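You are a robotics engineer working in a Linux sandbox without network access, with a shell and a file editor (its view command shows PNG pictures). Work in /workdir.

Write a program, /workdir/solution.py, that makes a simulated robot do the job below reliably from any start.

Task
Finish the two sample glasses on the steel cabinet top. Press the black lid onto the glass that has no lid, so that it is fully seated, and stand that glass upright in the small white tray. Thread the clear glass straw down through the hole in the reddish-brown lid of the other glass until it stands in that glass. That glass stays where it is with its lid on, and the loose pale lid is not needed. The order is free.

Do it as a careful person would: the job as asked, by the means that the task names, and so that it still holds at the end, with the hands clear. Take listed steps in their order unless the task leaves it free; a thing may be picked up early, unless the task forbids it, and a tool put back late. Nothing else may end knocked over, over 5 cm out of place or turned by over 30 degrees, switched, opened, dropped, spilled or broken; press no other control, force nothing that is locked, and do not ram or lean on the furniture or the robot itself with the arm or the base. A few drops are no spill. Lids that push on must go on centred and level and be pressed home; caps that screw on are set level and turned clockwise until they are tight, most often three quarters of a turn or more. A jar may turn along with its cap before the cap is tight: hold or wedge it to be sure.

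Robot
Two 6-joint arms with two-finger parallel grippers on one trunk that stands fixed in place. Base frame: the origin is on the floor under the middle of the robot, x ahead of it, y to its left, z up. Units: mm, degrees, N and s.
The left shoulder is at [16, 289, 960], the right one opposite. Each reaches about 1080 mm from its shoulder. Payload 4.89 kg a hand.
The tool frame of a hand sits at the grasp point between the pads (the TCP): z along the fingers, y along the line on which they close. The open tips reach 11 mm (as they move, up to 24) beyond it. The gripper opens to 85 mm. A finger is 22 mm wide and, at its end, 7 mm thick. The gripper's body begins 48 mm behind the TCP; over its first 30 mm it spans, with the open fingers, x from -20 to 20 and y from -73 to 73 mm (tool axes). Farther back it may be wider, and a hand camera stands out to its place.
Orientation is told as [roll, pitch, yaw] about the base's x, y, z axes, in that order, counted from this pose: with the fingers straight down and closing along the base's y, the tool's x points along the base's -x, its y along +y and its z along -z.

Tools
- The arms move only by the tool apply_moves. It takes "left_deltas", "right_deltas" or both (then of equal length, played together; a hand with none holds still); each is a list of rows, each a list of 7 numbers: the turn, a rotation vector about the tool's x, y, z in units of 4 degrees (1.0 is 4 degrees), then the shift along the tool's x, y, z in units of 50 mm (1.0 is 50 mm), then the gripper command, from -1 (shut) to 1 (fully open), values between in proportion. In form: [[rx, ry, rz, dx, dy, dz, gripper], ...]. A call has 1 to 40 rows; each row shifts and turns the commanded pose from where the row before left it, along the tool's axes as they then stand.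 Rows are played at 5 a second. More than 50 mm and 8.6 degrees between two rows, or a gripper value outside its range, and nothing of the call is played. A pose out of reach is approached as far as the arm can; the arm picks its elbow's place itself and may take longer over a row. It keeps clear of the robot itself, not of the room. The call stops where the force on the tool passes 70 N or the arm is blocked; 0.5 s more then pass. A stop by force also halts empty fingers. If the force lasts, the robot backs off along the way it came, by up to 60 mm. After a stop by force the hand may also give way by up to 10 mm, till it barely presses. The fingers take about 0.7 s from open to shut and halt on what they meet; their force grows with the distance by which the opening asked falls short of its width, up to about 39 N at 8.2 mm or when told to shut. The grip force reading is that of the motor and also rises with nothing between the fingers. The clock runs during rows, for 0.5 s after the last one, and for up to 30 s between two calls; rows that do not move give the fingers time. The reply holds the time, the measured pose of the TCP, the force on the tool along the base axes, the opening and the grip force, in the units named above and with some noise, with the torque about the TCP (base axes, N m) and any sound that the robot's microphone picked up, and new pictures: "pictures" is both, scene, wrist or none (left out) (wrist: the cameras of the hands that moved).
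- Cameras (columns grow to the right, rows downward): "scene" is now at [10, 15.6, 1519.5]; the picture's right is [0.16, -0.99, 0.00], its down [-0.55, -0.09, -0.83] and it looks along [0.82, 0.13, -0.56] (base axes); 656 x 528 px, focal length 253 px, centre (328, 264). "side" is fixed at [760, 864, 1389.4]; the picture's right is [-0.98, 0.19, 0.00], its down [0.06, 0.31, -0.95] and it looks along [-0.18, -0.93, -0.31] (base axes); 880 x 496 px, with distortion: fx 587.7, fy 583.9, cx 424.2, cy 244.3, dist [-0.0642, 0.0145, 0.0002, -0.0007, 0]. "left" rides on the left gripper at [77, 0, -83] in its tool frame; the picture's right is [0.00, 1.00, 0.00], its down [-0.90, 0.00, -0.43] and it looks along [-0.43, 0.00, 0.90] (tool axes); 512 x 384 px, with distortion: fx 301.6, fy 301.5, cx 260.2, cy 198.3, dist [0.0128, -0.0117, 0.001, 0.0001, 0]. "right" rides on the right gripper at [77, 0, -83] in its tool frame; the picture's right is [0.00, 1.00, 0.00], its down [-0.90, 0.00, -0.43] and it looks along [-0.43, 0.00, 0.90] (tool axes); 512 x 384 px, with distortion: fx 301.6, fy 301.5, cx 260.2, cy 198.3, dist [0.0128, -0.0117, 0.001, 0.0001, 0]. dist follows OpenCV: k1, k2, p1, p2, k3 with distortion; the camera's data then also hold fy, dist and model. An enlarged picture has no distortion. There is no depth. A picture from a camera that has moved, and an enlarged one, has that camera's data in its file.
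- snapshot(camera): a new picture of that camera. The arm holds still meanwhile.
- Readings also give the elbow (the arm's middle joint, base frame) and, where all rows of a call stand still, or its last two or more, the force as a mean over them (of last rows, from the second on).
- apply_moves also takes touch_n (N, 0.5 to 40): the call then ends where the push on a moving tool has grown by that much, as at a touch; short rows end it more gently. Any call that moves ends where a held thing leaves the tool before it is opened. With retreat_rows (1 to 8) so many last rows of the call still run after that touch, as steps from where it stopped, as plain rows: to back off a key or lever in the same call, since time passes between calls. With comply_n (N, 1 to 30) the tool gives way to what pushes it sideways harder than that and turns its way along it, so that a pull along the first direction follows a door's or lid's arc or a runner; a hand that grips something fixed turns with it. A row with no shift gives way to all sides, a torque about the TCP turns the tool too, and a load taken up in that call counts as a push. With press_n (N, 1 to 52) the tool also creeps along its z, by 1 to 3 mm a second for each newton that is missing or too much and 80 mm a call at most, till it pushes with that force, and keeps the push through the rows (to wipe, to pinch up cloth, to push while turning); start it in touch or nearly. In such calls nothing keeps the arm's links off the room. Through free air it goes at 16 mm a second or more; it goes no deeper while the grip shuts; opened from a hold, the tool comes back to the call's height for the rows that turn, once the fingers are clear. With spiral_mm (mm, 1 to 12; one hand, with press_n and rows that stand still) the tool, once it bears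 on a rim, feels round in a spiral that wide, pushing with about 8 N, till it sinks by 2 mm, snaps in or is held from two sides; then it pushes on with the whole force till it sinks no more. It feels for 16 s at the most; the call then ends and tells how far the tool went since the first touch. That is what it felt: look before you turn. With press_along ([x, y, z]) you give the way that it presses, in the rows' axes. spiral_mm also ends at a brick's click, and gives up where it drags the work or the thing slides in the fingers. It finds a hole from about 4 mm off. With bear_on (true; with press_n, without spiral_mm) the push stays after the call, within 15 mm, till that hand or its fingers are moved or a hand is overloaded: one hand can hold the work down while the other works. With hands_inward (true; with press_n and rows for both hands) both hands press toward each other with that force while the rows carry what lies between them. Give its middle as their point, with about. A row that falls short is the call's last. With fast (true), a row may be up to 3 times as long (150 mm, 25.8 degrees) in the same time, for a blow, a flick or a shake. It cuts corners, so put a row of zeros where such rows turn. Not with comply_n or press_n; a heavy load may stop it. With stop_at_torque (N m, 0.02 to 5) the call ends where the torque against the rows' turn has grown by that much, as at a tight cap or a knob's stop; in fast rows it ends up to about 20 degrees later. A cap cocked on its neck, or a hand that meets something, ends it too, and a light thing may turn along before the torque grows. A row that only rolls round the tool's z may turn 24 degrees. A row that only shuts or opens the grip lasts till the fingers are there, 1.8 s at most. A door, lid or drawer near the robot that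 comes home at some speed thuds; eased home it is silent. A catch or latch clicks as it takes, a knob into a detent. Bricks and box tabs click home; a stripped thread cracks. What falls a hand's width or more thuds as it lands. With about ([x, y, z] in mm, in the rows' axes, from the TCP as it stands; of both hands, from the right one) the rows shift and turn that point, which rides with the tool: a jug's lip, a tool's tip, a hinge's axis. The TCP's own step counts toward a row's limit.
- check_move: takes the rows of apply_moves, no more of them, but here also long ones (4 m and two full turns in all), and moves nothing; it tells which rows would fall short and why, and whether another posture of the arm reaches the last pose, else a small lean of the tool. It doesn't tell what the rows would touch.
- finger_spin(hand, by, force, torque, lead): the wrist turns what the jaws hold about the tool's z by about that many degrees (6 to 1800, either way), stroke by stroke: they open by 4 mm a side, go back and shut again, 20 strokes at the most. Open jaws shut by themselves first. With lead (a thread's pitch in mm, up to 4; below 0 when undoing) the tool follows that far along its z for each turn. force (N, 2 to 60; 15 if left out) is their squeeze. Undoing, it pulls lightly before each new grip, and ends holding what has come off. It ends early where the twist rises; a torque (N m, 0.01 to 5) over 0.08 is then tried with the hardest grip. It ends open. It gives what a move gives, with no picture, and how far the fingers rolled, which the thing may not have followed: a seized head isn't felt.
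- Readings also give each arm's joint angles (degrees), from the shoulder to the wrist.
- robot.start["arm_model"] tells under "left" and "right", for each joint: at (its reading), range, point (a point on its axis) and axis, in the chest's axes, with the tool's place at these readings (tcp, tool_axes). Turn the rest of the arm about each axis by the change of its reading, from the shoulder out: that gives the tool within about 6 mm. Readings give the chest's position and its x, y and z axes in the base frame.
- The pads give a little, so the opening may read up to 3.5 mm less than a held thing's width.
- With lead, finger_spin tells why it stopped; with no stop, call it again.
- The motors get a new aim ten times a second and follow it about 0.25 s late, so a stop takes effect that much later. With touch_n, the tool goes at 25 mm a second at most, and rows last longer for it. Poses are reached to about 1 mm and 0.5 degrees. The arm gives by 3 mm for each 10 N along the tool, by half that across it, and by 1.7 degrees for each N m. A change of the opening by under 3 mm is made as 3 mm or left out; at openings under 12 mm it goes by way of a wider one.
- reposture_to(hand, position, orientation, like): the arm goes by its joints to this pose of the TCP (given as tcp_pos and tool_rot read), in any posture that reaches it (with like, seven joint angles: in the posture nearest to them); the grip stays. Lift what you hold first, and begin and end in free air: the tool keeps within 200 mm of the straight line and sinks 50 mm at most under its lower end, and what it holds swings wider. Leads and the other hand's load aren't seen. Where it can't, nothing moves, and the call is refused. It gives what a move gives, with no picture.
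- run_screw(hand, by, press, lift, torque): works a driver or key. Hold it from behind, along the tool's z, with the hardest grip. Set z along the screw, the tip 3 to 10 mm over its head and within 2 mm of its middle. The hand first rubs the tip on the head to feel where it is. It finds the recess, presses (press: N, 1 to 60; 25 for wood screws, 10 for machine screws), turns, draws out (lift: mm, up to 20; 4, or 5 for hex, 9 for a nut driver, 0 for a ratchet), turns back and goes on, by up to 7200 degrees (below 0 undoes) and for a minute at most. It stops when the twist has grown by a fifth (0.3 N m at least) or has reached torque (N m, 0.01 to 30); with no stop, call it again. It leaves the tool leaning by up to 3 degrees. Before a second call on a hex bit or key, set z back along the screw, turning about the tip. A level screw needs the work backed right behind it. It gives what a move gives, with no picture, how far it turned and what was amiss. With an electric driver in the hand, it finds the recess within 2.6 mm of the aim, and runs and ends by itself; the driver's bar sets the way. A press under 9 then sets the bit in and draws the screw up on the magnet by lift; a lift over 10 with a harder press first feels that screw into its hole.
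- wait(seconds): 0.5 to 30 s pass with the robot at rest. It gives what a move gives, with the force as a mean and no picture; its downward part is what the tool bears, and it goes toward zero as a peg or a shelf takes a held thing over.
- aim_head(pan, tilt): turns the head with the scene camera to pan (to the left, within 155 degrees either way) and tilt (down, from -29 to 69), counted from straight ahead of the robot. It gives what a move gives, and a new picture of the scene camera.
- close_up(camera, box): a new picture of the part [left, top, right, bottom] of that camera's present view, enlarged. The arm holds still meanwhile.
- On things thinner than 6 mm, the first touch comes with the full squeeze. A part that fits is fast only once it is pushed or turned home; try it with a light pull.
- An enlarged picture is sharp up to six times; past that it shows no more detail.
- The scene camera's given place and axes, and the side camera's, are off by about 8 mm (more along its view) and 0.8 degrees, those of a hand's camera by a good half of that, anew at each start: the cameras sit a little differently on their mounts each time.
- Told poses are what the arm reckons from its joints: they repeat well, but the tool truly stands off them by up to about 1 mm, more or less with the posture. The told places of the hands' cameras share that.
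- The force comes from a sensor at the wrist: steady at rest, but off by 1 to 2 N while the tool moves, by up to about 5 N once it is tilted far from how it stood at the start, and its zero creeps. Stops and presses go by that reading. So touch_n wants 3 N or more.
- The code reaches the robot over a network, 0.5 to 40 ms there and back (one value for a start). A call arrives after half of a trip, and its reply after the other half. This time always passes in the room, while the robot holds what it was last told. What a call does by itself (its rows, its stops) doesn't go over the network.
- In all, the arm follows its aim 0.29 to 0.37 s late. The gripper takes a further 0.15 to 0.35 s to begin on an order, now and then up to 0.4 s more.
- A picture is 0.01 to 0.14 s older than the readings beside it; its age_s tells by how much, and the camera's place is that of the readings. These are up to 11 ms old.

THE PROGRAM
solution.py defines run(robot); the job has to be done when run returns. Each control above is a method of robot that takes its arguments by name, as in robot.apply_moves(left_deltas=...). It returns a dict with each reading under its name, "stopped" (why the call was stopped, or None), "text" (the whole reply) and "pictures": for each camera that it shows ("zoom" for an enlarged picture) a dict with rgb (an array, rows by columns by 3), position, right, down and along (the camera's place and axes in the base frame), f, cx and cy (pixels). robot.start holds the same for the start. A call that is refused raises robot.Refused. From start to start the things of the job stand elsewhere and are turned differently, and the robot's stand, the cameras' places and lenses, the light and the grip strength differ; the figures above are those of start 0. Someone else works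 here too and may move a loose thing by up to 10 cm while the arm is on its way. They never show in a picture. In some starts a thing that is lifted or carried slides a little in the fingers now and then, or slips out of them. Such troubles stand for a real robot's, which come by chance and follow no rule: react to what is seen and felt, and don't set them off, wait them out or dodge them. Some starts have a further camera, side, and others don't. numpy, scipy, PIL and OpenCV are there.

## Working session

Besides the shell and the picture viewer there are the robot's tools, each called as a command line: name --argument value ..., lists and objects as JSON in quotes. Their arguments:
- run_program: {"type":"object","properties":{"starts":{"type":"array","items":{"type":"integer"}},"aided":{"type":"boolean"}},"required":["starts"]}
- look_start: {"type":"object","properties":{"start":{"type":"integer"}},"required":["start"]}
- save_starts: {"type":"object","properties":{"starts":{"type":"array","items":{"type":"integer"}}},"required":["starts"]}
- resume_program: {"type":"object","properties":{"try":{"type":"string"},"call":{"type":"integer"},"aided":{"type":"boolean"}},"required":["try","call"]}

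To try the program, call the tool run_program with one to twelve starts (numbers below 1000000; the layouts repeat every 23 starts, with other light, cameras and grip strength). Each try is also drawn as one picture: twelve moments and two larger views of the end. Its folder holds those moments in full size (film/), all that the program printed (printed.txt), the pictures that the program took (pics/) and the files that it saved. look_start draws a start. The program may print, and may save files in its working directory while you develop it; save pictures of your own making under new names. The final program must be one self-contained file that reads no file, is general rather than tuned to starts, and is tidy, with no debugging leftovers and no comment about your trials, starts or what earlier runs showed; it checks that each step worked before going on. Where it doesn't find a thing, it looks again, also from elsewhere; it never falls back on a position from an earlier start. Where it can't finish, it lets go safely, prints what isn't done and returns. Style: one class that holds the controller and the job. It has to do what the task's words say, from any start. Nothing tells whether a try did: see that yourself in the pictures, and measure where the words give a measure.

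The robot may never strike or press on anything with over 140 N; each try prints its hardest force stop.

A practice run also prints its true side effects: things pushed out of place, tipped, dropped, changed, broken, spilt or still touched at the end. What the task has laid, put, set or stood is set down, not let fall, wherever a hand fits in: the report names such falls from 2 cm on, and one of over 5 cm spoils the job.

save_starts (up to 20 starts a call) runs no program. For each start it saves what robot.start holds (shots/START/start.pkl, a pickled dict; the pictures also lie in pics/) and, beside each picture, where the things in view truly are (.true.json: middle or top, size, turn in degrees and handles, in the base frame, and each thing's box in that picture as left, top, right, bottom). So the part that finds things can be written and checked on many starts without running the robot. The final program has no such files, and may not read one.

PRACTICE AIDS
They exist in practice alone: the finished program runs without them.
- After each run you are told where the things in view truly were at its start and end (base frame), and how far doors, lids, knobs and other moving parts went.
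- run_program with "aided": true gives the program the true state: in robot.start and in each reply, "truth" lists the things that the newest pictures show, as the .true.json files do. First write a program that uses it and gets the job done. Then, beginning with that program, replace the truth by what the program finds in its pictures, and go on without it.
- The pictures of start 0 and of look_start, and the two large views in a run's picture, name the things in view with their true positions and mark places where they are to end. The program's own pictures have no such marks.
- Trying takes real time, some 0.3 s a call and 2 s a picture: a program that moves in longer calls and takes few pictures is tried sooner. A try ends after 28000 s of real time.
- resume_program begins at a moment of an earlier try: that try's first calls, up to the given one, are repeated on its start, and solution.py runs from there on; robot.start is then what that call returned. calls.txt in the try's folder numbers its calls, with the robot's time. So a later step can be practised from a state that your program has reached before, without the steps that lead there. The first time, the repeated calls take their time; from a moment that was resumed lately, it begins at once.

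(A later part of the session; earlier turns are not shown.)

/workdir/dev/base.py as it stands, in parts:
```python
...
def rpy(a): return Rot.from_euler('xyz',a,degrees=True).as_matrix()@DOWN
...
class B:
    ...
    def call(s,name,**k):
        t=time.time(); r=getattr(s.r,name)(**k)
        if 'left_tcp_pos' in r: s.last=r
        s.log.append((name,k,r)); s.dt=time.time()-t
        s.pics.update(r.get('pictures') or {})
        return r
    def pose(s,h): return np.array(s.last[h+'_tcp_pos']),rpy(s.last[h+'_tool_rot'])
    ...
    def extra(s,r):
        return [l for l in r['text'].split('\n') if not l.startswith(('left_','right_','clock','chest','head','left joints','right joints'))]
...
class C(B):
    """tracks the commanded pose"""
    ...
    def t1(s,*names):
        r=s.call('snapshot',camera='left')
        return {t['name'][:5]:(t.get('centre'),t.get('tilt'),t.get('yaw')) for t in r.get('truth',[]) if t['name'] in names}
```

resume_program --try "runs/019_start8" --call 46 --aided true

```text
start 8: the program ran to its end; ended at 118 s after 46 calls; force stops 0; side effects: lidded glass/cap came off; lidded glass is still touched; lidded glass/cap is still touched; picture: runs/046_start8/film.png
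truly, at the start (base frame, mm): drinking glass middle [447.0, 127.0, 985.0], turned 84.0 degrees; white weighing tray top [595.0, 222.0, 913.0], turned 132.0 degrees; glass straw middle [682.0, -226.0, 915.0], turned -3.0 degrees; dark-lidded drinking glass middle [600.0, 50.0, 985.0], turned 148.0 degrees; dark bamboo lid middle [600.0, 50.0, 1058.0], turned 148.0 degrees; black plastic lid middle [460.0, -35.0, 927.0], turned -45.0 degrees
truly, at the end (base frame, mm): drinking glass middle [447.0, 127.0, 985.0], turned 84.0 degrees; white weighing tray top [595.0, 222.0, 913.0], turned 132.0 degrees; glass straw middle [682.0, -226.0, 915.0], turned -3.0 degrees; dark-lidded drinking glass middle [601.0, 45.0, 986.0], turned 148.0 degrees; dark bamboo lid middle [601.0, 43.0, 1066.0], turned 148.0 degrees; black plastic lid middle [460.0, -35.0, 927.0], turned -45.0 degrees; weighing tray middle [595.0, 222.0, 917.0], turned 132.0 degrees; top supply cabinet drawer middle [618.0, 89.0, 779.0], slid to 0.0 (shut 0.0, open 475.0); second supply cabinet drawer middle [618.0, 89.0, 635.0], slid to 0.0 (shut 0.0, open 475.0); bamboo lid middle [976.0, 71.0, 919.0], turned -45.0 degrees
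truly, parts that move: top supply cabinet drawer slides from 0 (shut) to 475 (open) mm: 0 at the start, 0 to 0 on the way, 0 at the end; second supply cabinet drawer slides from 0 (shut) to 475 (open) mm: 0 at the start, 0 to 0 on the way, 0 at the end
.09, 0.0, 0.01] R [596.9, 46.5, 1022.3] [] None [([600.0, 50.0, 985.0], 0, 148.0), ([600.0, 50.0, 1066.0], 3, 148.0)]
rad 2 [-0.1  -0.41 -0.97] [3.2, 0.0, 0.1] [1.8, 0.4, 1.3] [0.14, 0.08, 0.06] R [596.8, 46.7, 1022.2] [] None [([600.0, 50.0, 985.0], 0, 148.0), ([600.0, 50.0, 1066.0], 3, 148.0)]
push 2 [ 0.3  -1.24 -0.96] [3.4, 0.0, 0.1] [0.7, 4.6, 3.8] [0.12, 0.15, 0.0] R [597.2, 45.9, 1022.2] [] None [([601.0, 49.0, 985.0], 0, 148.0), ([601.0, 49.0, 1066.0], 4, 148.0)]
  dith [ 0.13 -1.34 -0.96] [3.4, -0.1, 0.1] [1.1, 3.7, 3.2] [0.12, -0.01, -0.08] R [597.0, 45.7, 1022.2] [] None [([600.0, 49.0, 985.0], 0, 148.0), ([600.0, 49.0, 1065.0], 4, 148.0)]
push 4 [ 0.54 -2.46 -0.96] [3.6, -0.1, 0.0] [-0.5, 7.1, 6.1] [0.34, 0.07, -0.05] R [597.1, 44.9, 1022.1] [] None [([601.0, 48.0, 985.0], 0, 148.0), ([601.0, 48.0, 1066.0], 4, 148.0)]
  dith [ 0.13 -2.5  -1.06] [3.5, -0.1, 0.1] [1.2, 6.5, 5.9] [0.28, 0.05, -0.03] R [596.8, 44.9, 1022.1] [] None [([600.0, 48.0, 985.0], 0, 148.0), ([600.0, 48.0, 1065.0], 4, 148.0)]
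push 6 [ 0.64 -3.83 -0.76] [3.7, -0.1, 0.0] [-1.5, 10.0, 7.3] [0.34, -0.02, -0.06] R [597.5, 43.9, 1022.2] [] None [([601.0, 47.0, 985.0], 0, 148.0), ([601.0, 47.0, 1066.0], 4, 148.0)]
  dith [ 0.44 -3.93 -0.76] [3.7, -0.1, 0.0] [-0.2, 9.5, 6.8] [0.37, 0.04, -0.06] R [597.3, 43.8, 1022.3] [] None [([601.0, 47.0, 985.0], 0, 148.0), ([601.0, 47.0, 1066.0], 4, 148.0)]
push 8 [ 0.54 -4.85 -0.65] [3.9, -0.1, 0.0] [-0.5, 12.6, 8.8] [0.5, 0.15, -0.1] R [597.6, 42.9, 1022.5] [] None [([601.0, 47.0, 985.0], 1, 148.0), ([601.0, 46.0, 1066.0], 4, 148.0)]
  dith [ 0.17 -5.05 -0.65] [3.9, -0.2, 0.0] [-0.5, 11.9, 9.0] [0.43, -0.03, -0.06] R [597.4, 42.8, 1022.6] [] None [([601.0, 47.0, 985.0], 1, 148.0), ([601.0, 45.0, 1066.0], 4, 148.0)]
push 10 [ 0.17 -6.08 -0.65] [4.1, -0.2, 0.0] [-0.7, 15.6, 9.7] [0.51, 0.07, -0.09] R [597.6, 42.1, 1022.7] [] None [([601.0, 46.0, 986.0], 1, 148.0), ([601.0, 44.0, 1066.0], 4, 148.0)]
  dith [ 0.04 -6.41 -0.55] [4.0, -0.1, 0.0] [-0.6, 14.2, 8.5] [0.51, 0.06, -0.1] R [597.6, 41.9, 1022.7] [] None [([601.0, 46.0, 986.0], 1, 148.0), ([601.0, 44.0, 1066.0], 4, 148.0)]
push 12 [-0.03 -6.84 -0.54] [4.2, -0.2, 0.0] [-1.4, 16.8, 10.9] [0.58, -0.02, -0.12] R [597.5, 41.5, 1022.8] [] None [([601.0, 45.0, 986.0], 1, 148.0), ([600.0, 44.0, 1066.0], 4, 148.0)]
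  dith [ 0.23 -7.64 -0.34] [4.2, -0.1, 0.1] [-2.3, 16.2, 11.1] [0.65, -0.01, -0.06] R [597.7, 41.2, 1022.9] [] None [([601.0, 45.0, 986.0], 2, 148.0), ([601.0, 43.0, 1066.0], 5, 148.0)]
```

```bash
cd /workdir; d=$(ls -d runs/*|tail -1); cat $d/printed.txt | cut -c1-300 | head -5
```

```text
tilt 3 -90
down [0.3  1.94 0.23] [2.8, 0.0, 0.1] [0.3, 0.2, 1.5] [-0.04, 0.01, -0.01] R [597.0, 46.8, 1022.2] [] None [([601.0, 50.0, 985.0], 0, 148.0), ([601.0, 52.0, 1067.0], 3, 148.0)]
in [ 0.1  -0.42 -0.47] [2.9, 0.0, 0.1] [0.3, 1.0, 3.0] [0.09, 0.0, 0.01] R [596.9, 46.5, 1022.3] [] None [([600.0, 50.0, 985.0], 0, 148.0), ([600.0, 50.0, 1066.0], 3, 148.0)]
rad 2 [-0.1  -0.41 -0.97] [3.2, 0.0, 0.1] [1.8, 0.4, 1.3] [0.14, 0.08, 0.06] R [596.8, 46.7, 1022.2] [] None [([600.0, 50.0, 985.0], 0, 148.0), ([600.0, 50.0, 1066.0], 3, 148.0)]
push 2 [ 0.3  -1.24 -0.96] [3.4, 0.0, 0.1] [0.7, 4.6, 3.8] [0.12, 0.15, 0.0] R [597.2, 45.9, 1022.2] [] None [([601.0, 49.0, 985.0], 0, 148.0), ([601.0, 49.0, 1066.0], 4, 148.0)]
```

```bash
cd /workdir; wc -l runs/043_start8/calls.txt; sed -n 44,74p runs/043_start8/calls.txt
```

```text
142 runs/043_start8/calls.txt
44 42.6 s apply_moves
45 43.9 s apply_moves
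46 43.9 s snapshot
47 45.7 s apply_moves
48 47.8 s apply_moves
49 49.0 s apply_moves
50 57.4 s apply_moves
51 58.7 s apply_moves
52 67.1 s apply_moves
53 68.3 s apply_moves
54 76.8 s apply_moves
55 78.0 s apply_moves
56 79.4 s apply_moves
57 80.6 s apply_moves
58 82.3 s apply_moves
59 83.3 s apply_moves
60 85.3 s apply_moves
61 86.6 s apply_moves
62 95.0 s apply_moves
63 96.2 s apply_moves
64 104.7 s apply_moves
65 105.9 s apply_moves
66 114.3 s apply_moves
67 115.5 s apply_moves
68 117.0 s apply_moves
69 118.2 s apply_moves
70 119.8 s apply_moves
71 121.1 s apply_moves
72 123.1 s apply_moves
73 124.3 s apply_moves
74 132.8 s apply_moves
```

```bash
cd /workdir; cat > dev/e1.py <<'EOF'
import io,contextlib
def run(robot):
    b=C(robot); b.g={'left':-1,'right':-1}
    G=np.array([600,50.8,0.]); R=rpy([0,0,0]); a=np.array([0,0,21.3])
    N=('dark bamboo lid','dark-lidded drinking glass')
    def q(f,*a,**k):
        with contextlib.redirect_stdout(io.StringIO()): return f(*a,**k)
    def show(tag,r0):
        r=q(b.still,'left',3); p,Rm=b.pose('left')
        t=list(b.t1(*N).values())
        print(tag,p+Rm@a-G-[0,0,1058.9],r['left_tool_rot'],r['left_wrist_force'],r['left_wrist_torque'],'R',r['right_tcp_pos'],b.extra(r0),r0['stopped'],t)
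        return t[-1][0][2]
    show('now',q(b.still,'left',3))
    for i in range(10):
        show('deeper',b.call('apply_moves',left_deltas=[[0,0,0,0,0,0.02,-1]]*2))
EOF
cat dev/base.py dev/e1.py > solution.py
```

```text
(no output)
```

resume_program --try "runs/043_start8" --call 69 --aided true

```text
start 8: the program ran to its end; ended at 144 s after 33 calls; force stops 0; side effects: lidded glass/cap came off; lidded glass is still touched; lidded glass/cap is still touched; picture: runs/047_start8/film.png
truly, at the start (base frame, mm): drinking glass middle [447.0, 127.0, 985.0], turned 84.0 degrees; white weighing tray top [595.0, 222.0, 913.0], turned 132.0 degrees; glass straw middle [682.0, -226.0, 915.0], turned -3.0 degrees; dark-lidded drinking glass middle [600.0, 50.0, 985.0], turned 148.0 degrees; dark bamboo lid middle [600.0, 50.0, 1058.0], turned 148.0 degrees; black plastic lid middle [460.0, -35.0, 927.0], turned -45.0 degrees
truly, at the end (base frame, mm): drinking glass middle [447.0, 127.0, 985.0], turned 84.0 degrees; white weighing tray top [595.0, 222.0, 913.0], turned 132.0 degrees; glass straw middle [682.0, -226.0, 915.0], turned -3.0 degrees; dark-lidded drinking glass middle [600.0, 50.0, 985.0], turned 148.0 degrees; dark bamboo lid middle [600.0, 50.0, 1064.0], turned 148.0 degrees; black plastic lid middle [460.0, -35.0, 927.0], turned -45.0 degrees; weighing tray middle [595.0, 222.0, 917.0], turned 132.0 degrees; top supply cabinet drawer middle [618.0, 89.0, 779.0], slid to 0.0 (shut 0.0, open 475.0); second supply cabinet drawer middle [618.0, 89.0, 635.0], slid to 0.0 (shut 0.0, open 475.0); bamboo lid middle [976.0, 71.0, 919.0], turned -45.0 degrees
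truly, parts that move: top supply cabinet drawer slides from 0 (shut) to 475 (open) mm: 0 at the start, 0 to 0 on the way, 0 at the end; second supply cabinet drawer slides from 0 (shut) to 475 (open) mm: 0 at the start, 0 to 0 on the way, 0 at the end
now [ 0.49 -0.45 -1.7 ] [-0.4, 1.1, 0.1] [-0.1, -0.2, 7.5] [-0.08, 0.01, 0.04] R [597.1, 46.8, 1022.1] [] None [([601.0, 50.0, 985.0], 0, 148.0), ([601.0, 50.0, 1065.0], 5, 148.0)]
deeper [ 0.7  -0.39 -2.1 ] [-0.5, 0.8, 0.1] [1.1, 0.2, 11.4] [-0.1, 0.01, 0.02] R [597.0, 46.7, 1022.1] [] None [([600.0, 50.0, 985.0], 0, 148.0), ([601.0, 50.0, 1065.0], 7, 148.0)]
deeper [ 0.74 -0.39 -2.3 ] [-0.5, 0.7, 0.1] [1.5, 0.7, 13.5] [-0.1, 0.01, 0.04] R [597.0, 46.7, 1022.1] [] None [([600.0, 50.0, 985.0], 0, 148.0), ([601.0, 50.0, 1065.0], 7, 148.0)]
deeper [ 0.68 -0.65 -2.7 ] [-0.4, 0.6, 0.1] [0.8, 0.5, 16.5] [-0.02, -0.07, 0.19] R [596.9, 46.7, 1022.1] [] None [([600.0, 50.0, 985.0], 0, 148.0), ([601.0, 50.0, 1064.0], 8, 148.0)]
deeper [ 0.48 -0.48 -4.2 ] [-0.2, 0.6, 0.2] [-0.2, 0.7, 19.1] [0.08, -0.11, 0.08] R [596.8, 46.6, 1022.1] [] None [([600.0, 50.0, 985.0], 0, 148.0), ([601.0, 50.0, 1064.0], 8, 148.0)]
deeper [ 0.28 -0.58 -5.7 ] [-0.2, 0.6, 0.2] [1.4, 0.1, 18.5] [0.08, -0.06, 0.25] R [596.8, 46.6, 1022.1] [] None [([600.0, 50.0, 985.0], 0, 148.0), ([601.0, 50.0, 1064.0], 9, 148.0)]
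deeper [ 0.41 -0.61 -7.2 ] [-0.3, 0.5, 0.2] [0.8, 0.8, 20.8] [-0.02, -0.06, 0.06] R [596.7, 46.6, 1022.1] [] None [([600.0, 50.0, 985.0], 0, 148.0), ([601.0, 50.0, 1064.0], 9, 148.0)]
deeper [ 0.68 -0.81 -9.3 ] [-0.3, 0.6, 0.2] [-1.6, 1.2, 21.4] [-0.05, -0.07, -0.01] R [596.7, 46.6, 1022.1] [] None [([600.0, 50.0, 985.0], 0, 148.0), ([601.0, 50.0, 1064.0], 9, 148.0)]
deeper [  0.31  -0.51 -11.4 ] [-0.3, 0.5, 0.2] [0.8, 1.1, 21.1] [0.0, -0.03, 0.11] R [596.7, 46.6, 1022.1] [] None [([600.0, 50.0, 985.0], 0, 148.0), ([601.0, 50.0, 1064.0], 9, 148.0)]
deeper [  0.41  -0.81 -13.4 ] [-0.3, 0.5, 0.2] [0.6, 0.5, 20.0] [0.11, -0.02, 0.12] R [596.7, 46.8, 1022.0] [] None [([600.0, 50.0, 985.0], 0, 148.0), ([600.0, 50.0, 1064.0], 9, 148.0)]
deeper [  0.31  -0.81 -15.3 ] [-0.3, 0.5, 0.2] [-0.5, 0.9, 20.2] [0.08, -0.08, 0.07] R [596.7, 46.8, 1022.0] [] None [([600.0, 50.0, 985.0], 0, 148.0), ([600.0, 50.0, 1064.0], 9, 148.0)]
```

```bash
cd /workdir; d=$(ls -d runs/*|tail -1); cat $d/printed.txt | cut -c1-300 | head -3
```

```text
now [ 0.49 -0.45 -1.7 ] [-0.4, 1.1, 0.1] [-0.1, -0.2, 7.5] [-0.08, 0.01, 0.04] R [597.1, 46.8, 1022.1] [] None [([601.0, 50.0, 985.0], 0, 148.0), ([601.0, 50.0, 1065.0], 5, 148.0)]
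deeper [ 0.7  -0.39 -2.1 ] [-0.5, 0.8, 0.1] [1.1, 0.2, 11.4] [-0.1, 0.01, 0.02] R [597.0, 46.7, 1022.1] [] None [([600.0, 50.0, 985.0], 0, 148.0), ([601.0, 50.0, 1065.0], 7, 148.0)]
deeper [ 0.74 -0.39 -2.3 ] [-0.5, 0.7, 0.1] [1.5, 0.7, 13.5] [-0.1, 0.01, 0.04] R [597.0, 46.7, 1022.1] [] None [([600.0, 50.0, 985.0], 0, 148.0), ([601.0, 50.0, 1065.0], 7, 148.0)]
```

```bash
cd /workdir; for r in 036 037 038 039 040; do echo == $r; cat runs/${r}_start8/printed.txt | cut -c1-250 | head -24; done
```

```text
== 036
-3 10 -90 3.5 0 [ 0.13 -1.66 -0.68] [10.1, -0.1, 0.2] [-1.0, 6.7, 4.0] [-0.03, 0.09, -0.03] [] None [([448.0, 126.0, 985.0], 1, 84.0), ([447.0, 123.0, 1075.0], 10, -44.0)]
-3 4 -90 3 0 [ 0.05 -1.68 -0.62] [4.3, 0.1, 0.1] [-0.4, 2.8, 4.8] [0.31, 0.15, -0.01] [] None [([448.0, 126.0, 985.0], 0, 84.0), ([447.0, 124.0, 1075.0], 5, -45.0)]
-3 1.2 -90 3 0 [ 0.44 -1.55 -0.29] [1.6, -0.3, 0.1] [-0.1, 4.4, 4.9] [0.33, -0.17, -0.04] [] None [([448.0, 126.0, 985.0], 0, 84.0), ([448.0, 125.0, 1075.0], 2, -45.0)]
-3.5 1.2 -90 3 3 [ 0.56 -1.34 -0.39] [1.4, -0.2, 2.6] [-1.3, 4.6, 5.8] [0.22, 0.04, -0.08] [] None [([448.0, 126.0, 985.0], 0, 84.0), ([448.0, 125.0, 1075.0], 2, -42.0)]
-3.5 1.2 -90 3 6 [ 0.63 -1.38 -0.49] [1.3, -0.2, 5.8] [-0.7, 3.7, 5.8] [0.21, 0.22, -0.01] [] None [([448.0, 126.0, 985.0], 0, 84.0), ([448.0, 125.0, 1075.0], 2, -39.0)]
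-3.5 1.2 -90 3 9 [ 0.29 -1.19 -0.59] [1.5, -0.2, 8.3] [-0.2, 4.2, 4.6] [0.31, 0.0, -0.26] [] None [([447.0, 126.0, 985.0], 0, 85.0), ([448.0, 125.0, 1075.0], 2, -37.0)]
-3.5 1.2 -90 3 12 [ 0.15 -1.37 -0.69] [1.5, -0.4, 11.3] [-0.1, 4.6, 4.0] [0.32, -0.07, -0.36] [] None [([447.0, 126.0, 985.0], 0, 85.0), ([447.0, 125.0, 1075.0], 2, -34.0)]
-3.5 1.2 -90 3 15 [ 0.14 -1.23 -0.69] [1.5, -0.7, 14.5] [0.0, 4.0, 4.0] [0.33, 0.04, -0.21] [] None [([447.0, 126.0, 985.0], 0, 85.0), ([447.0, 125.0, 1075.0], 2, -31.0)]
-3.5 1.2 -90 3 18 [-0.11 -1.31 -0.79] [1.4, -0.4, 17.0] [0.5, 3.8, 4.5] [0.31, 0.19, -0.44] [] None [([447.0, 126.0, 985.0], 0, 85.0), ([447.0, 125.0, 1075.0], 2, -28.0)]
-3.5 1.2 -90 3 21 [-0.61 -1.49 -0.79] [1.5, -0.3, 19.7] [-0.3, 4.4, 5.3] [0.29, 0.12, -0.71] [] None [([447.0, 126.0, 985.0], 0, 87.0), ([447.0, 125.0, 1075.0], 2, -25.0)]
-3.5 1.2 -90 3 24 [-0.63 -2.04 -0.79] [1.4, -0.3, 22.8] [-3.5, 1.9, 5.8] [0.36, 0.0, -0.51] [] None [([446.0, 125.0, 985.0], 0, 89.0), ([447.0, 125.0, 1075.0], 2, -22.0)]
-3.5 1.2 -90 3 27 [-0.9  -2.47 -0.79] [1.3, -0.4, 26.0] [-4.0, 2.0, 5.1] [0.15, -0.06, -0.41] [] None [([446.0, 124.0, 985.0], 0, 91.0), ([446.0, 124.0, 1075.0], 2, -19.0)]
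-3.5 1.2 -90 3 30 [-0.83 -2.26 -0.79] [1.4, -0.7, 29.1] [-3.0, 4.3, 5.0] [0.25, 0.05, -0.45] [] None [([446.0, 125.0, 985.0], 0, 93.0), ([447.0, 124.0, 1075.0], 2, -16.0)]
-3.5 1.2 -90 3 33 [-0.94 -2.52 -0.69] [1.2, -0.4, 32.2] [-3.6, 0.3, 5.0] [0.26, 0.09, -0.39] [] None [([446.0, 124.0, 985.0], 0, 95.0), ([446.0, 124.0, 1075.0], 1, -13.0)]
-3.5 1.2 -90 3 36 [-1.31 -2.57 -0.89] [1.4, -0.7, 34.8] [-3.0, 1.2, 4.9] [0.11, 0.16, -0.44] [] None [([446.0, 124.0, 985.0], 0, 96.0), ([446.0, 124.0, 1075.0], 2, -10.0)]
-5 0 -90 0 36 [-1.28 -1.14 -0.3 ] [0.5, 0.1, 35.5] [-4.2, -4.0, 8.9] [0.3, 0.24, -0.25] [] None [([446.0, 125.0, 985.0], 1, 96.0), ([446.0, 126.0, 1075.0], 1, -10.0)]
-7 0 -90 0 36 [-1.49 -1.5  -0.3 ] [0.4, 0.2, 35.6] [-4.1, -3.7, 12.5] [0.3, 0.33, -0.25] [] None [([445.0, 125.0, 985.0], 0, 96.0), ([446.0, 125.0, 1075.0], 1, -10.0)]
-10 0 -90 0 36 [-1.25 -1.67 -1.1 ] [0.4, 0.1, 35.7] [-5.3, -3.3, 18.6] [0.27, 0.33, -0.2] [] None [([445.0, 125.0, 985.0], 0, 96.0), ([446.0, 125.0, 1075.0], 2, -10.0)]
-13 0 -90 0 36 [-0.64 -1.26 -2.4 ] [0.3, -0.1, 35.8] [-4.8, -4.4, 21.8] [0.27, 0.26, -0.12] [] None [([445.0, 125.0, 985.0], 0, 96.0), ([446.0, 125.0, 1074.0], 4, -10.0)]
zoom side [438.69 233.14 600.48 324.33] (497, 880, 3) 2956.0 -74.3 61.8 0.9
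== 037
(array([ 600.1,   50. , 1077.5]), array([[-1., -0., -0.],
       [-0.,  1.,  0.],
       [ 0.,  0., -1.]]))
1077.5 0 0 0 [599.9, 49.7, 1076.9] [0.2, 0.0, 0.1] [-0.3, 2.0, -2.2] [0.01, 0.0, 0.01] [] [] [([600.0, 50.0, 985.0], 0, 148.0), ([601.0, 50.0, 1063.0], 0, 148.0)]
1077.5 2 0 0 [599.8, 49.8, 1076.9] [-0.1, 0.0, 1.9] [-0.6, 1.6, -1.1] [0.07, -0.05, -0.04] [] [] [([601.0, 50.0, 985.0], 0, 148.0), ([601.0, 50.0, 1063.0], 0, 150.0)]
1077.5 4 0 0 [599.9, 49.8, 1076.9] [0.0, 0.0, 3.8] [-0.7, 1.6, -1.6] [0.07, -0.04, -0.02] [] [] [([601.0, 50.0, 985.0], 0, 148.0), ([601.0, 50.0, 1063.0], 0, 152.0)]
1077.5 6 0 0 [599.9, 49.7, 1076.9] [0.2, 0.0, 5.8] [-0.4, 1.1, -1.3] [0.14, -0.01, -0.01] [] [] [([601.0, 50.0, 985.0], 0, 148.0), ([601.0, 50.0, 1063.0], 0, 154.0)]
1077.5 8 0 0 [599.9, 49.8, 1076.7] [-0.1, 0.1, 7.8] [-0.8, 1.3, -1.4] [0.09, -0.07, -0.01] [] [] [([601.0, 50.0, 985.0], 0, 148.0), ([601.0, 50.0, 1063.0], 0, 156.0)]
1077.5 10 0 0 [599.8, 49.8, 1076.7] [0.0, 0.1, 10.0] [-0.7, 1.0, -1.4] [0.05, -0.08, -0.04] [] [] [([600.0, 50.0, 985.0], 0, 148.0), ([600.0, 50.0, 1063.0], 0, 158.0)]
1077.5 12 0 0 [599.9, 49.7, 1076.7] [0.2, 0.0, 11.8] [0.4, 1.3, -0.6] [0.06, 0.09, -0.04] [] [] [([601.0, 50.0, 985.0], 0, 148.0), ([601.0, 50.0, 1063.0], 0, 159.0)]
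1077.5 14 0 0 [599.9, 49.8, 1076.6] [-0.1, 0.1, 13.9] [-0.5, 1.4, -1.0] [0.08, -0.02, -0.03] [] [] [([601.0, 50.0, 985.0], 0, 148.0), ([601.0, 50.0, 1063.0], 0, 162.0)]
1077.5 16 0 0 [599.9, 49.8, 1076.6] [0.0, 0.1, 15.9] [-0.2, 1.1, -0.7] [0.03, -0.01, -0.03] [] [] [([600.0, 50.0, 985.0], 0, 148.0), ([600.0, 50.0, 1063.0], 0, 164.0)]
1077.5 18 0 0 [599.9, 49.6, 1076.6] [0.2, 0.1, 17.8] [-0.6, 1.1, -0.6] [0.1, -0.06, -0.01] [] [] [([601.0, 50.0, 985.0], 0, 148.0), ([601.0, 50.0, 1063.0], 0, 166.0)]
1077.5 20 0 0 [599.9, 49.3, 1076.6] [0.3, 0.0, 19.8] [-0.6, 2.2, -1.2] [0.1, -0.03, 0.01] [] [] [([601.0, 50.0, 985.0], 0, 148.0), ([601.0, 50.0, 1063.0], 0, 167.0)]
1077.5 22 0 0 [599.9, 49.6, 1076.7] [0.2, 0.1, 22.0] [0.2, 0.9, -1.1] [0.1, 0.03, -0.01] [] [] [([601.0, 50.0, 985.0], 0, 148.0), ([600.0, 50.0, 1063.0], 0, 170.0)]
1077.5 24 0 0 [599.9, 49.7, 1076.6] [-0.1, 0.2, 23.9] [-0.2, 0.8, -2.3] [0.12, -0.01, -0.02] [] [] [([601.0, 50.0, 985.0], 0, 148.0), ([601.0, 50.0, 1063.0], 0, 172.0)]
1077.5 26 0 0 [599.9, 49.6, 1076.6] [0.0, 0.2, 26.0] [0.0, 1.0, -1.1] [0.11, 0.02, -0.02] [] [] [([601.0, 50.0, 985.0], 0, 148.0), ([601.0, 50.0, 1063.0], 0, 174.0)]
1077.5 28 0 0 [599.9, 49.3, 1076.6] [0.2, 0.1, 27.9] [-0.1, 2.4, -0.9] [0.06, 0.03, -0.02] [] [] [([601.0, 50.0, 985.0], 0, 148.0), ([601.0, 50.0, 1063.0], 0, 176.0)]
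1077.5 30 0 0 [599.9, 49.7, 1076.5] [0.2, 0.1, 29.9] [0.3, 0.6, -0.5] [0.06, 0.03, -0.04] [] [] [([600.0, 50.0, 985.0], 0, 148.0), ([600.0, 50.0, 1063.0], 0, 178.0)]
1077.5 28 0 0 [600.0, 49.5, 1076.6] [0.3, 0.1, 28.3] [-0.4, 0.8, -0.7] [0.12, -0.02, 0.03] [] [] [([600.0, 50.0, 985.0], 0, 148.0), ([601.0, 50.0, 1063.0], 0, 176.0)]
1077.5 28 2 0 [600.3, 48.8, 1076.9] [2.0, 0.0, 28.0] [0.1, 2.5, -0.1] [0.09, 0.1, -0.01] [] [] [([600.0, 50.0, 985.0], 0, 148.0), ([601.0, 50.0, 1063.0], 2, 176.0)]
1077.5 28 4 0 [600.6, 48.4, 1077.2] [4.0, -0.1, 28.0] [0.1, 1.3, -0.5] [0.07, 0.02, -0.01] [] [] [([600.0, 50.0, 985.0], 0, 148.0), ([601.0, 50.0, 1063.0], 4, 176.0)]
1077.5 28 6 0 [600.9, 47.9, 1077.3] [5.7, 0.1, 28.0] [-0.2, 1.4, -0.3] [0.01, -0.01, -0.03] [] [] [([600.0, 50.0, 985.0], 0, 148.0), ([601.0, 49.0, 1064.0], 6, 176.0)]
1077.5 28 8 0 [601.3, 47.5, 1077.6] [8.0, 0.1, 27.9] [-1.2, 2.4, -0.5] [-0.06, 0.04, -0.02] [] [] [([601.0, 50.0, 985.0], 0, 148.0), ([601.0, 49.0, 1064.0], 8, 176.0)]
== 038
right grip 1 85.1 0.1 [-0.3, -0.5, 2.7]
right path [ 384.3   64.2 1052. ] err [-0.34  0.12 -0.53] 0.11 F [0.6, 0.5, 2.0] [-0.3, 0.15, -0.04] w 85.1 stop  t 24.8
right path [ 376.2   56.2 1168.5] err [-0.09 -0.09  0.5 ] 0.32 F [-0.4, 0.1, 1.9] [-0.3, 0.12, -0.11] w 85.1 stop  t 26.1
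right path [ 445.5  124.6 1168.1] err [ 0.62 -0.28  0.1 ] 0.22 F [-0.3, -0.6, 2.2] [-0.36, 0.13, -0.02] w 85.1 stop  t 28.1
0 59.6 30.2 [-0.1, -0.1, 0.0] [1.5, -0.7, -0.5] [0.0, -0.04, -0.06] {'black': ([447.0, 127.0, 1189.0], 0, -45.0)}
zoom side [439.36 161.48 605.84 255.31] (497, 880, 3) 2863.1 -74.3 440.9 0.7
2 59.6 30.2 [-0.1, 0.0, 1.9] [0.2, -1.2, -1.0] [0.11, -0.15, -0.02] {'black': ([447.0, 127.0, 1189.0], 0, -43.0)}
4 59.6 30.8 [-0.1, 0.0, 4.0] [1.2, -0.6, -0.6] [0.01, -0.01, -0.03] {'black': ([447.0, 127.0, 1189.0], 0, -41.0)}
6 59.2 30.5 [0.0, 0.0, 5.7] [0.0, 0.3, -1.0] [-0.03, -0.06, -0.21] {'black': ([447.0, 127.0, 1190.0], 0, -39.0)}
8 59.2 30.4 [0.0, -0.1, 7.8] [1.2, -0.8, -1.0] [0.11, -0.02, 0.0] {'black': ([447.0, 127.0, 1189.0], 0, -37.0)}
10 59.2 30.6 [0.0, -0.1, 10.1] [2.6, -0.6, -1.2] [0.11, -0.01, 0.05] {'black': ([447.0, 127.0, 1189.0], 0, -35.0)}
12 59.2 30.3 [-0.1, -0.1, 11.9] [0.3, -0.7, -1.2] [0.04, -0.1, 0.0] {'black': ([447.0, 127.0, 1189.0], 0, -33.0)}
14 59.6 30.4 [-0.1, -0.1, 14.0] [0.7, -0.6, -1.2] [0.05, -0.08, -0.05] {'black': ([447.0, 127.0, 1189.0], 0, -31.0)}
16 59.6 31.0 [-0.1, -0.1, 15.9] [1.0, 0.1, -1.1] [0.01, -0.05, -0.09] {'black': ([447.0, 127.0, 1189.0], 0, -29.0)}
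18 59.6 30.8 [-0.1, -0.1, 18.0] [1.6, -0.5, -1.0] [0.03, 0.06, -0.05] {'black': ([447.0, 127.0, 1189.0], 0, -27.0)}
20 59.6 30.5 [-0.1, -0.1, 19.8] [2.8, -0.6, -0.5] [0.1, -0.01, 0.01] {'black': ([447.0, 127.0, 1189.0], 0, -25.0)}
22 59.6 30.5 [-0.1, -0.1, 22.0] [1.9, -1.0, -1.2] [0.13, -0.23, -0.07] {'black': ([447.0, 127.0, 1189.0], 0, -23.0)}
24 59.2 30.6 [-0.1, -0.1, 23.8] [1.7, -0.5, -1.4] [0.06, -0.19, -0.01] {'black': ([447.0, 127.0, 1189.0], 0, -21.0)}
26 59.2 30.5 [-0.1, -0.1, 26.0] [2.3, -0.2, -1.0] [0.0, -0.14, 0.04] {'black': ([447.0, 127.0, 1189.0], 0, -19.0)}
28 59.2 30.6 [-0.1, -0.1, 28.1] [2.5, -0.3, -0.1] [0.06, -0.06, -0.1] {'black': ([447.0, 127.0, 1189.0], 0, -17.0)}
30 59.2 31.3 [-0.1, -0.1, 30.0] [2.9, -0.1, -1.3] [-0.02, 0.02, -0.03] {'black': ([447.0, 127.0, 1189.0], 0, -15.0)}
32 59.6 30.7 [-0.1, 0.0, 32.1] [0.2, 0.1, -0.3] [-0.01, -0.04, -0.06] {'black': ([447.0, 127.0, 1189.0], 0, -13.0)}
== 039
left path [ 600.    49.4 1199.7] err [ 0.  -0.6 -0.3] 0.22 F [-0.2, -0.6, -1.0] [0.06, -0.03, -0.01] w 69.6 stop  t 45.1
right grip 1 85.1 0.0 [0.5, -0.7, 2.3]
right path [ 537.5  -12.9 1052.4] err [ 0.16  0.22 -0.43] 0.0 F [-0.2, 0.4, 2.1] [-0.33, 0.13, -0.1] w 85.1 stop  t 48.0
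right path [ 529.5  -20.3 1173.9] err [0.21 0.41 0.7 ] 0.1 F [0.3, 0.3, 2.3] [-0.35, 0.15, -0.05] w 85.1 stop  t 49.5
right path [ 598.5   47.9 1173.3] err [0.62 0.02 0.1 ] 0.14 F [-0.4, -0.3, 2.4] [-0.39, 0.15, -0.05] w 85.1 stop  t 51.5
0 59.6 30.3 [0.2, 0.0, 0.1] [-0.4, 1.4, -0.1] [0.21, -0.04, 0.01] {'dark ': ([600.0, 50.0, 1187.0], 0, 148.0)}
zoom side [322.88 159.23 495.13 256.31] (497, 880, 3) 2786.4 519.8 437.3 0.6
2 59.6 30.8 [0.1, 0.0, 1.9] [0.2, -0.5, -1.4] [0.05, 0.02, 0.02] {'dark ': ([600.0, 50.0, 1187.0], 0, 150.0)}
4 59.6 30.6 [0.1, 0.0, 4.0] [0.3, 0.7, -0.6] [-0.02, -0.03, -0.02] {'dark ': ([600.0, 50.0, 1186.0], 0, 152.0)}
6 59.6 30.9 [0.2, 0.0, 5.9] [-0.4, 2.1, -0.9] [0.13, -0.01, -0.08] {'dark ': ([600.0, 50.0, 1187.0], 0, 154.0)}
8 59.2 30.5 [0.1, 0.0, 8.1] [0.0, 0.9, -1.0] [0.17, 0.0, -0.03] {'dark ': ([600.0, 50.0, 1187.0], 0, 156.0)}
10 59.2 30.1 [0.1, 0.0, 10.0] [-1.0, 1.2, -0.9] [0.05, -0.13, -0.07] {'dark ': ([600.0, 50.0, 1186.0], 0, 158.0)}
12 59.2 30.4 [0.1, 0.0, 11.9] [-0.1, 0.9, -0.3] [0.09, 0.0, 0.0] {'dark ': ([600.0, 50.0, 1187.0], 0, 160.0)}
14 59.6 30.5 [0.1, 0.0, 13.9] [-0.7, 0.5, -1.1] [0.14, -0.01, 0.03] {'dark ': ([600.0, 50.0, 1186.0], 0, 162.0)}
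16 59.6 30.8 [0.1, 0.0, 16.0] [-0.7, 1.1, -1.1] [0.06, -0.15, -0.12] {'dark ': ([600.0, 50.0, 1186.0], 0, 164.0)}
18 59.6 30.2 [0.1, 0.0, 17.9] [0.7, 0.8, -0.1] [0.22, 0.29, 0.12] {'dark ': ([600.0, 50.0, 1186.0], 0, 166.0)}
20 59.6 30.7 [0.2, 0.0, 19.8] [-0.6, 2.5, 0.3] [0.01, 0.03, -0.11] {'dark ': ([600.0, 50.0, 1186.0], 0, 168.0)}
22 59.6 31.0 [0.2, 0.0, 21.9] [-0.7, 2.2, -0.5] [0.07, -0.05, -0.01] {'dark ': ([600.0, 50.0, 1186.0], 0, 170.0)}
24 59.2 30.7 [0.1, 0.0, 23.9] [0.0, 2.8, -0.1] [-0.06, -0.01, -0.12] {'dark ': ([601.0, 50.0, 1186.0], 0, 172.0)}
26 59.2 30.3 [0.2, 0.0, 25.8] [-0.4, 1.6, 0.2] [-0.08, 0.08, -0.08] {'dark ': ([600.0, 50.0, 1186.0], 0, 173.0)}
28 59.6 30.9 [0.2, 0.0, 27.8] [0.1, 2.0, -0.6] [0.17, 0.1, 0.03] {'dark ': ([600.0, 50.0, 1186.0], 0, 175.0)}
30 59.6 30.6 [0.2, 0.0, 30.0] [-0.2, 2.3, -0.1] [0.1, 0.02, 0.06] {'dark ': ([601.0, 50.0, 1186.0], 0, 178.0)}
32 59.6 30.1 [0.3, 0.0, 32.1] [-0.1, 2.5, -0.4] [0.08, 0.06, 0.05] {'dark ': ([600.0, 50.0, 1186.0], 0, 180.0)}
34 59.6 30.2 [0.3, 0.0, 33.9] [-0.7, 2.6, -0.9] [0.05, -0.08, 0.04] {'dark ': ([601.0, 50.0, 1186.0], 0, -178.0)}
== 040
12 10 -90 -4 0 [-0.38  4.24 12.03] [10.1, 0.2, 0.1] [0.4, 0.0, -0.7] [0.0, 0.05, 0.0] [] None [([601.0, 50.0, 985.0], 0, 148.0), ([600.0, 53.0, 1079.0], 10, 148.0)]
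2 10 -90 -4 0 [0.02 4.14 2.33] [10.1, 0.2, 0.1] [1.0, 0.4, -1.0] [-0.06, 0.17, 0.02] [] None [([601.0, 50.0, 985.0], 0, 148.0), ([600.0, 53.0, 1069.0], 10, 148.0)]
2 10 -90 3 0 [ 0.15 -1.66  2.35] [10.4, 0.1, 0.2] [0.5, 4.7, -0.4] [0.21, 0.02, 0.01] [] None [([601.0, 49.0, 985.0], 0, 148.0), ([601.0, 47.0, 1069.0], 10, 148.0)]
-3 10 -90 3.5 0 [ 0.11 -1.93 -0.66] [10.2, 0.2, 0.2] [-0.5, 6.5, 4.2] [0.07, 0.05, 0.02] [] None [([601.0, 48.0, 985.0], 1, 148.0), ([601.0, 47.0, 1066.0], 10, 148.0)]
-3 4 -90 3 0 [ 0.23 -1.13 -0.63] [4.5, -0.1, 0.1] [-0.1, 2.5, 3.0] [0.39, -0.09, -0.01] [] None [([601.0, 49.0, 985.0], 0, 148.0), ([601.0, 48.0, 1066.0], 4, 148.0)]
-3 1.2 -90 3 0 [ 0.4  -1.37 -0.19] [1.7, 0.0, 0.1] [-1.0, 4.9, 4.7] [0.28, -0.09, -0.07] [] None [([601.0, 49.0, 985.0], 0, 148.0), ([601.0, 48.0, 1066.0], 2, 148.0)]
-3.5 1.2 -90 3 3 [ 0.41 -1.48 -0.19] [1.4, -0.1, 2.7] [-2.0, 4.7, 6.1] [0.35, -0.09, -0.12] [] None [([601.0, 49.0, 985.0], 0, 148.0), ([601.0, 49.0, 1066.0], 1, 150.0)]
-3.5 1.2 -90 3 6 [ 0.32 -1.34 -0.39] [1.5, -0.2, 5.5] [-0.9, 4.6, 3.7] [0.19, 0.04, -0.3] [] None [([601.0, 49.0, 985.0], 0, 148.0), ([601.0, 49.0, 1066.0], 1, 153.0)]
-3.5 1.2 -90 3 9 [ 0.54 -1.07 -0.49] [1.4, -0.3, 7.9] [-0.8, 4.5, 3.6] [0.21, -0.08, -0.45] [] None [([600.0, 49.0, 985.0], 0, 149.0), ([600.0, 49.0, 1066.0], 1, 154.0)]
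-3.5 1.2 -90 3 12 [ 0.69 -1.45 -0.39] [1.4, -0.5, 10.7] [0.4, 5.8, 3.9] [0.32, 0.08, -0.6] [] None [([600.0, 49.0, 985.0], 0, 149.0), ([600.0, 48.0, 1066.0], 2, 154.0)]
-3.5 1.2 -90 3 15 [ 0.25 -1.51 -0.69] [1.5, -0.5, 13.7] [0.8, 6.8, 3.8] [0.18, 0.05, -0.76] [] None [([600.0, 49.0, 985.0], 0, 149.0), ([600.0, 48.0, 1066.0], 2, 155.0)]
-3.5 1.2 -90 3 18 [ 0.14 -1.28 -0.99] [1.3, -0.5, 16.2] [-0.3, 4.9, 3.6] [0.32, 0.01, -0.9] [] None [([600.0, 49.0, 985.0], 0, 150.0), ([599.0, 48.0, 1066.0], 2, 156.0)]
-3.5 1.2 -90 3 21 [ 0.35 -1.47 -1.29] [1.3, -0.6, 19.4] [-0.8, 6.2, 3.8] [0.21, 0.08, -0.94] [] None [([600.0, 49.0, 985.0], 0, 150.0), ([599.0, 48.0, 1066.0], 2, 156.0)]
-3.5 1.2 -90 3 24 [-0.02 -1.37 -1.49] [1.6, -0.6, 22.3] [0.2, 5.1, 1.8] [0.07, 0.12, -0.91] [] None [([600.0, 49.0, 985.0], 0, 150.0), ([599.0, 48.0, 1066.0], 3, 156.0)]
-3.5 1.2 -90 3 27 [ 0.12 -1.52 -2.09] [1.5, -0.5, 25.9] [-0.4, 4.0, 2.3] [0.14, 0.05, -0.58] [] None [([600.0, 49.0, 985.0], 0, 150.0), ([600.0, 48.0, 1066.0], 3, 155.0)]
-3.5 1.2 -90 3 30 [ 0.23 -1.2  -2.29] [1.5, -0.6, 28.6] [-0.4, 3.5, 3.0] [0.23, 0.03, -0.73] [] None [([600.0, 49.0, 985.0], 0, 150.0), ([600.0, 48.0, 1066.0], 3, 156.0)]
-3.5 1.2 -90 3 33 [-0.03 -1.17 -2.49] [1.5, -0.8, 31.2] [-0.7, 3.9, 2.5] [0.21, -0.01, -0.9] [] None [([600.0, 49.0, 985.0], 1, 150.0), ([599.0, 48.0, 1066.0], 3, 156.0)]
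-3.5 1.2 -90 3 36 [ 0.02 -1.54 -2.59] [1.2, -0.9, 35.0] [-0.4, 3.1, -0.2] [0.18, -0.02, -0.52] [] None [([600.0, 49.0, 985.0], 1, 150.0), ([600.0, 48.0, 1066.0], 3, 158.0)]
-5 0 -90 0 36 [ 0.02 -0.13 -2.4 ] [-0.1, 0.0, 35.3] [0.8, -1.4, 3.8] [0.16, 0.04, -0.28] [] None [([600.0, 50.0, 985.0], 0, 149.0), ([600.0, 50.0, 1066.0], 2, 158.0)]
-7 0 -90 0 36 [ 0.25 -0.31 -2.5 ] [-0.1, -0.1, 35.4] [0.4, -0.1, 7.5] [0.17, 0.0, -0.21] [] None [([600.0, 50.0, 985.0], 0, 149.0), ([600.0, 50.0, 1066.0], 2, 158.0)]
-10 0 -90 0 36 [ 0.36 -0.36 -2.7 ] [0.0, -0.2, 35.5] [-0.4, -0.3, 13.9] [0.26, 0.15, -0.1] [] None [([600.0, 50.0, 985.0], 0, 149.0), ([600.0, 50.0, 1066.0], 2, 158.0)]
-13 0 -90 0 36 [ 0.25 -0.48 -3.6 ] [-0.4, -0.2, 35.5] [-1.5, -1.5, 16.8] [0.1, -0.02, -0.2] [] None [([600.0, 50.0, 985.0], 0, 149.0), ([600.0, 50.0, 1065.0], 3, 158.0)]
```

```bash
cd /workdir; cat > dev/e1.py <<'EOF'
import io,contextlib
def run(robot):
    b=C(robot); b.g={'left':-1,'right':-1}
    G=np.array([600,50.8,0.]); R=rpy([0,0,0]); a=np.array([0,0,21.3])
    N=('dark bamboo lid','dark-lidded drinking glass')
    def q(f,*a,**k):
        with contextlib.redirect_stdout(io.StringIO()): return f(*a,**k)
    def show(tag,r0):
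        r=q(b.still,'left',3); p,Rm=b.pose('left')
        t=list(b.t1(*N).values())
        print(tag,p+Rm@a-G-[0,0,1058.9],r['left_tool_rot'],r['left_wrist_force'],r['left_wrist_torque'],b.extra(r0),r0['stopped'],t)
        return t[-1][0][2]
    def P(x,y,z,th=1,yaw=0):
        Rk=rpy([th,0,0])@Rot.from_euler('z',-yaw,degrees=True).as_matrix()
        return G+[x,y,1058.9+z]-Rk@a,Rk
    b.cmd['left']=P(0,0,-2.5)
    show('now',q(b.still,'left',3))
    z=-3.5
    for yaw in (0,1,2,3,4,2,0,-1,-2,-3,-4,-2,0):
        rad=1.5
        poses=[P(rad*np.cos(t)*min(1,t/1.5),rad*np.sin(t)*min(1,t/1.5),z,1,yaw) for t in np.linspace(0,4*np.pi,20)]+[P(0,0,z,1,yaw)]
        d=show('yaw %g'%yaw,q(b.path,'left',poses))
    show('push',q(b.line,'left',*P(0,0,-7),step=1))
EOF
cat dev/base.py dev/e1.py > solution.py
```

```text
(no output)
```

resume_program --try "runs/043_start8" --call 55 --aided true

```text
start 8: the program ran to its end; ended at 162 s after 45 calls; force stops 0; side effects: lidded glass is still touched; lidded glass/cap is still touched; picture: runs/048_start8/film.png
truly, at the start (base frame, mm): drinking glass middle [447.0, 127.0, 985.0], turned 84.0 degrees; white weighing tray top [595.0, 222.0, 913.0], turned 132.0 degrees; glass straw middle [682.0, -226.0, 915.0], turned -3.0 degrees; dark-lidded drinking glass middle [600.0, 50.0, 985.0], turned 148.0 degrees; dark bamboo lid middle [600.0, 50.0, 1058.0], turned 148.0 degrees; black plastic lid middle [460.0, -35.0, 927.0], turned -45.0 degrees
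truly, at the end (base frame, mm): drinking glass middle [447.0, 127.0, 985.0], turned 84.0 degrees; white weighing tray top [595.0, 222.0, 913.0], turned 132.0 degrees; glass straw middle [682.0, -226.0, 915.0], turned -3.0 degrees; dark-lidded drinking glass middle [601.0, 50.0, 985.0], turned 148.0 degrees; dark bamboo lid middle [601.0, 50.0, 1066.0], turned 146.0 degrees; black plastic lid middle [460.0, -35.0, 927.0], turned -45.0 degrees; weighing tray middle [595.0, 222.0, 917.0], turned 132.0 degrees; top supply cabinet drawer middle [618.0, 89.0, 779.0], slid to 0.0 (shut 0.0, open 475.0); second supply cabinet drawer middle [618.0, 89.0, 635.0], slid to 0.0 (shut 0.0, open 475.0); bamboo lid middle [976.0, 71.0, 919.0], turned -45.0 degrees
truly, parts that move: top supply cabinet drawer slides from 0 (shut) to 475 (open) mm: 0 at the start, 0 to 0 on the way, 0 at the end; second supply cabinet drawer slides from 0 (shut) to 475 (open) mm: 0 at the start, 0 to 0 on the way, 0 at the end
now [ 0.37 -0.29 -0.5 ] [1.1, -0.2, 0.0] [-0.4, -0.2, 2.5] [0.14, 0.02, -0.02] [] None [([601.0, 50.0, 985.0], 0, 148.0), ([601.0, 50.0, 1066.0], 1, 148.0)]
yaw 0 [ 0.27 -1.02 -0.39] [1.3, -0.2, 0.0] [-1.6, 0.6, 6.6] [0.22, -0.06, -0.02] [] None [([601.0, 50.0, 985.0], 0, 148.0), ([601.0, 50.0, 1066.0], 1, 148.0)]
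yaw 1 [ 0.23 -0.75 -0.4 ] [1.2, -0.1, 0.8] [-1.4, 0.6, 6.3] [0.19, -0.01, -0.06] [] None [([601.0, 50.0, 985.0], 0, 148.0), ([601.0, 50.0, 1066.0], 1, 148.0)]
yaw 2 [ 0.06 -0.94 -0.49] [1.5, -0.2, 1.5] [-0.1, 1.0, 6.1] [0.15, 0.09, -0.17] [] None [([601.0, 50.0, 985.0], 0, 148.0), ([600.0, 50.0, 1066.0], 2, 149.0)]
yaw 3 [ 0.09 -1.05 -0.5 ] [1.2, -0.3, 2.2] [-0.4, 0.5, 5.8] [0.28, 0.08, -0.44] [] None [([601.0, 50.0, 985.0], 0, 149.0), ([600.0, 50.0, 1066.0], 1, 150.0)]
yaw 4 [-0.03 -0.48 -0.69] [1.4, 0.0, 3.4] [-0.8, 1.0, 5.9] [0.21, 0.06, -0.29] [] None [([600.0, 50.0, 985.0], 0, 149.0), ([600.0, 50.0, 1066.0], 2, 149.0)]
yaw 2 [ 0.22 -0.69 -0.6 ] [1.1, -0.1, 1.9] [-1.6, 0.1, 4.1] [0.19, -0.15, 0.02] [] None [([601.0, 50.0, 985.0], 0, 148.0), ([601.0, 50.0, 1066.0], 1, 148.0)]
yaw 0 [ 0.28 -0.68 -0.79] [1.4, -0.2, -0.2] [-2.0, 1.2, 4.6] [0.1, -0.05, 0.07] [] None [([601.0, 50.0, 985.0], 0, 148.0), ([601.0, 50.0, 1066.0], 2, 146.0)]
yaw -1 [ 0.13 -0.74 -0.79] [1.5, 0.2, -0.8] [-1.7, 0.6, 4.9] [0.21, -0.1, 0.0] [] None [([601.0, 50.0, 985.0], 0, 148.0), ([601.0, 50.0, 1066.0], 2, 145.0)]
yaw -2 [ 0.31 -0.65 -0.7 ] [1.2, 0.0, -1.4] [-0.9, 0.5, 4.0] [0.12, 0.1, 0.2] [] None [([601.0, 50.0, 985.0], 0, 148.0), ([601.0, 50.0, 1066.0], 1, 144.0)]
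yaw -3 [ 0.32 -0.78 -0.79] [1.4, 0.0, -2.1] [-1.6, 0.6, 3.9] [0.15, -0.05, 0.42] [] None [([601.0, 50.0, 985.0], 0, 147.0), ([601.0, 50.0, 1066.0], 2, 144.0)]
yaw -4 [ 0.49 -0.73 -0.7 ] [1.0, -0.2, -2.9] [-1.5, 0.1, 4.1] [0.09, -0.05, 0.66] [] None [([601.0, 50.0, 985.0], 0, 147.0), ([601.0, 50.0, 1066.0], 1, 143.0)]
yaw -2 [ 0.35 -0.76 -0.8 ] [1.2, -0.1, -1.5] [-1.0, 0.8, 3.8] [0.05, 0.03, 0.22] [] None [([601.0, 50.0, 985.0], 0, 148.0), ([601.0, 50.0, 1066.0], 2, 144.0)]
yaw 0 [ 0.37 -0.84 -0.89] [1.5, -0.2, 0.1] [-1.2, 2.1, 4.7] [-0.01, 0.09, 0.04] [] None [([601.0, 50.0, 985.0], 0, 148.0), ([601.0, 50.0, 1066.0], 2, 146.0)]
push [ 0.17 -0.78 -1.19] [1.4, -0.2, 0.1] [-1.7, 1.2, 11.8] [0.14, -0.01, 0.01] [] None [([601.0, 50.0, 985.0], 0, 148.0), ([601.0, 50.0, 1066.0], 2, 146.0)]
```

```bash
cd /workdir; d=$(ls -d runs/*|tail -1); cat $d/printed.txt | cut -c1-300 | head -3; python -c "import mujoco" 
```

```text
now [ 0.37 -0.29 -0.5 ] [1.1, -0.2, 0.0] [-0.4, -0.2, 2.5] [0.14, 0.02, -0.02] [] None [([601.0, 50.0, 985.0], 0, 148.0), ([601.0, 50.0, 1066.0], 1, 148.0)]
yaw 0 [ 0.27 -1.02 -0.39] [1.3, -0.2, 0.0] [-1.6, 0.6, 6.6] [0.22, -0.06, -0.02] [] None [([601.0, 50.0, 985.0], 0, 148.0), ([601.0, 50.0, 1066.0], 1, 148.0)]
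yaw 1 [ 0.23 -0.75 -0.4 ] [1.2, -0.1, 0.8] [-1.4, 0.6, 6.3] [0.19, -0.01, -0.06] [] None [([601.0, 50.0, 985.0], 0, 148.0), ([601.0, 50.0, 1066.0], 1, 148.0)]
```

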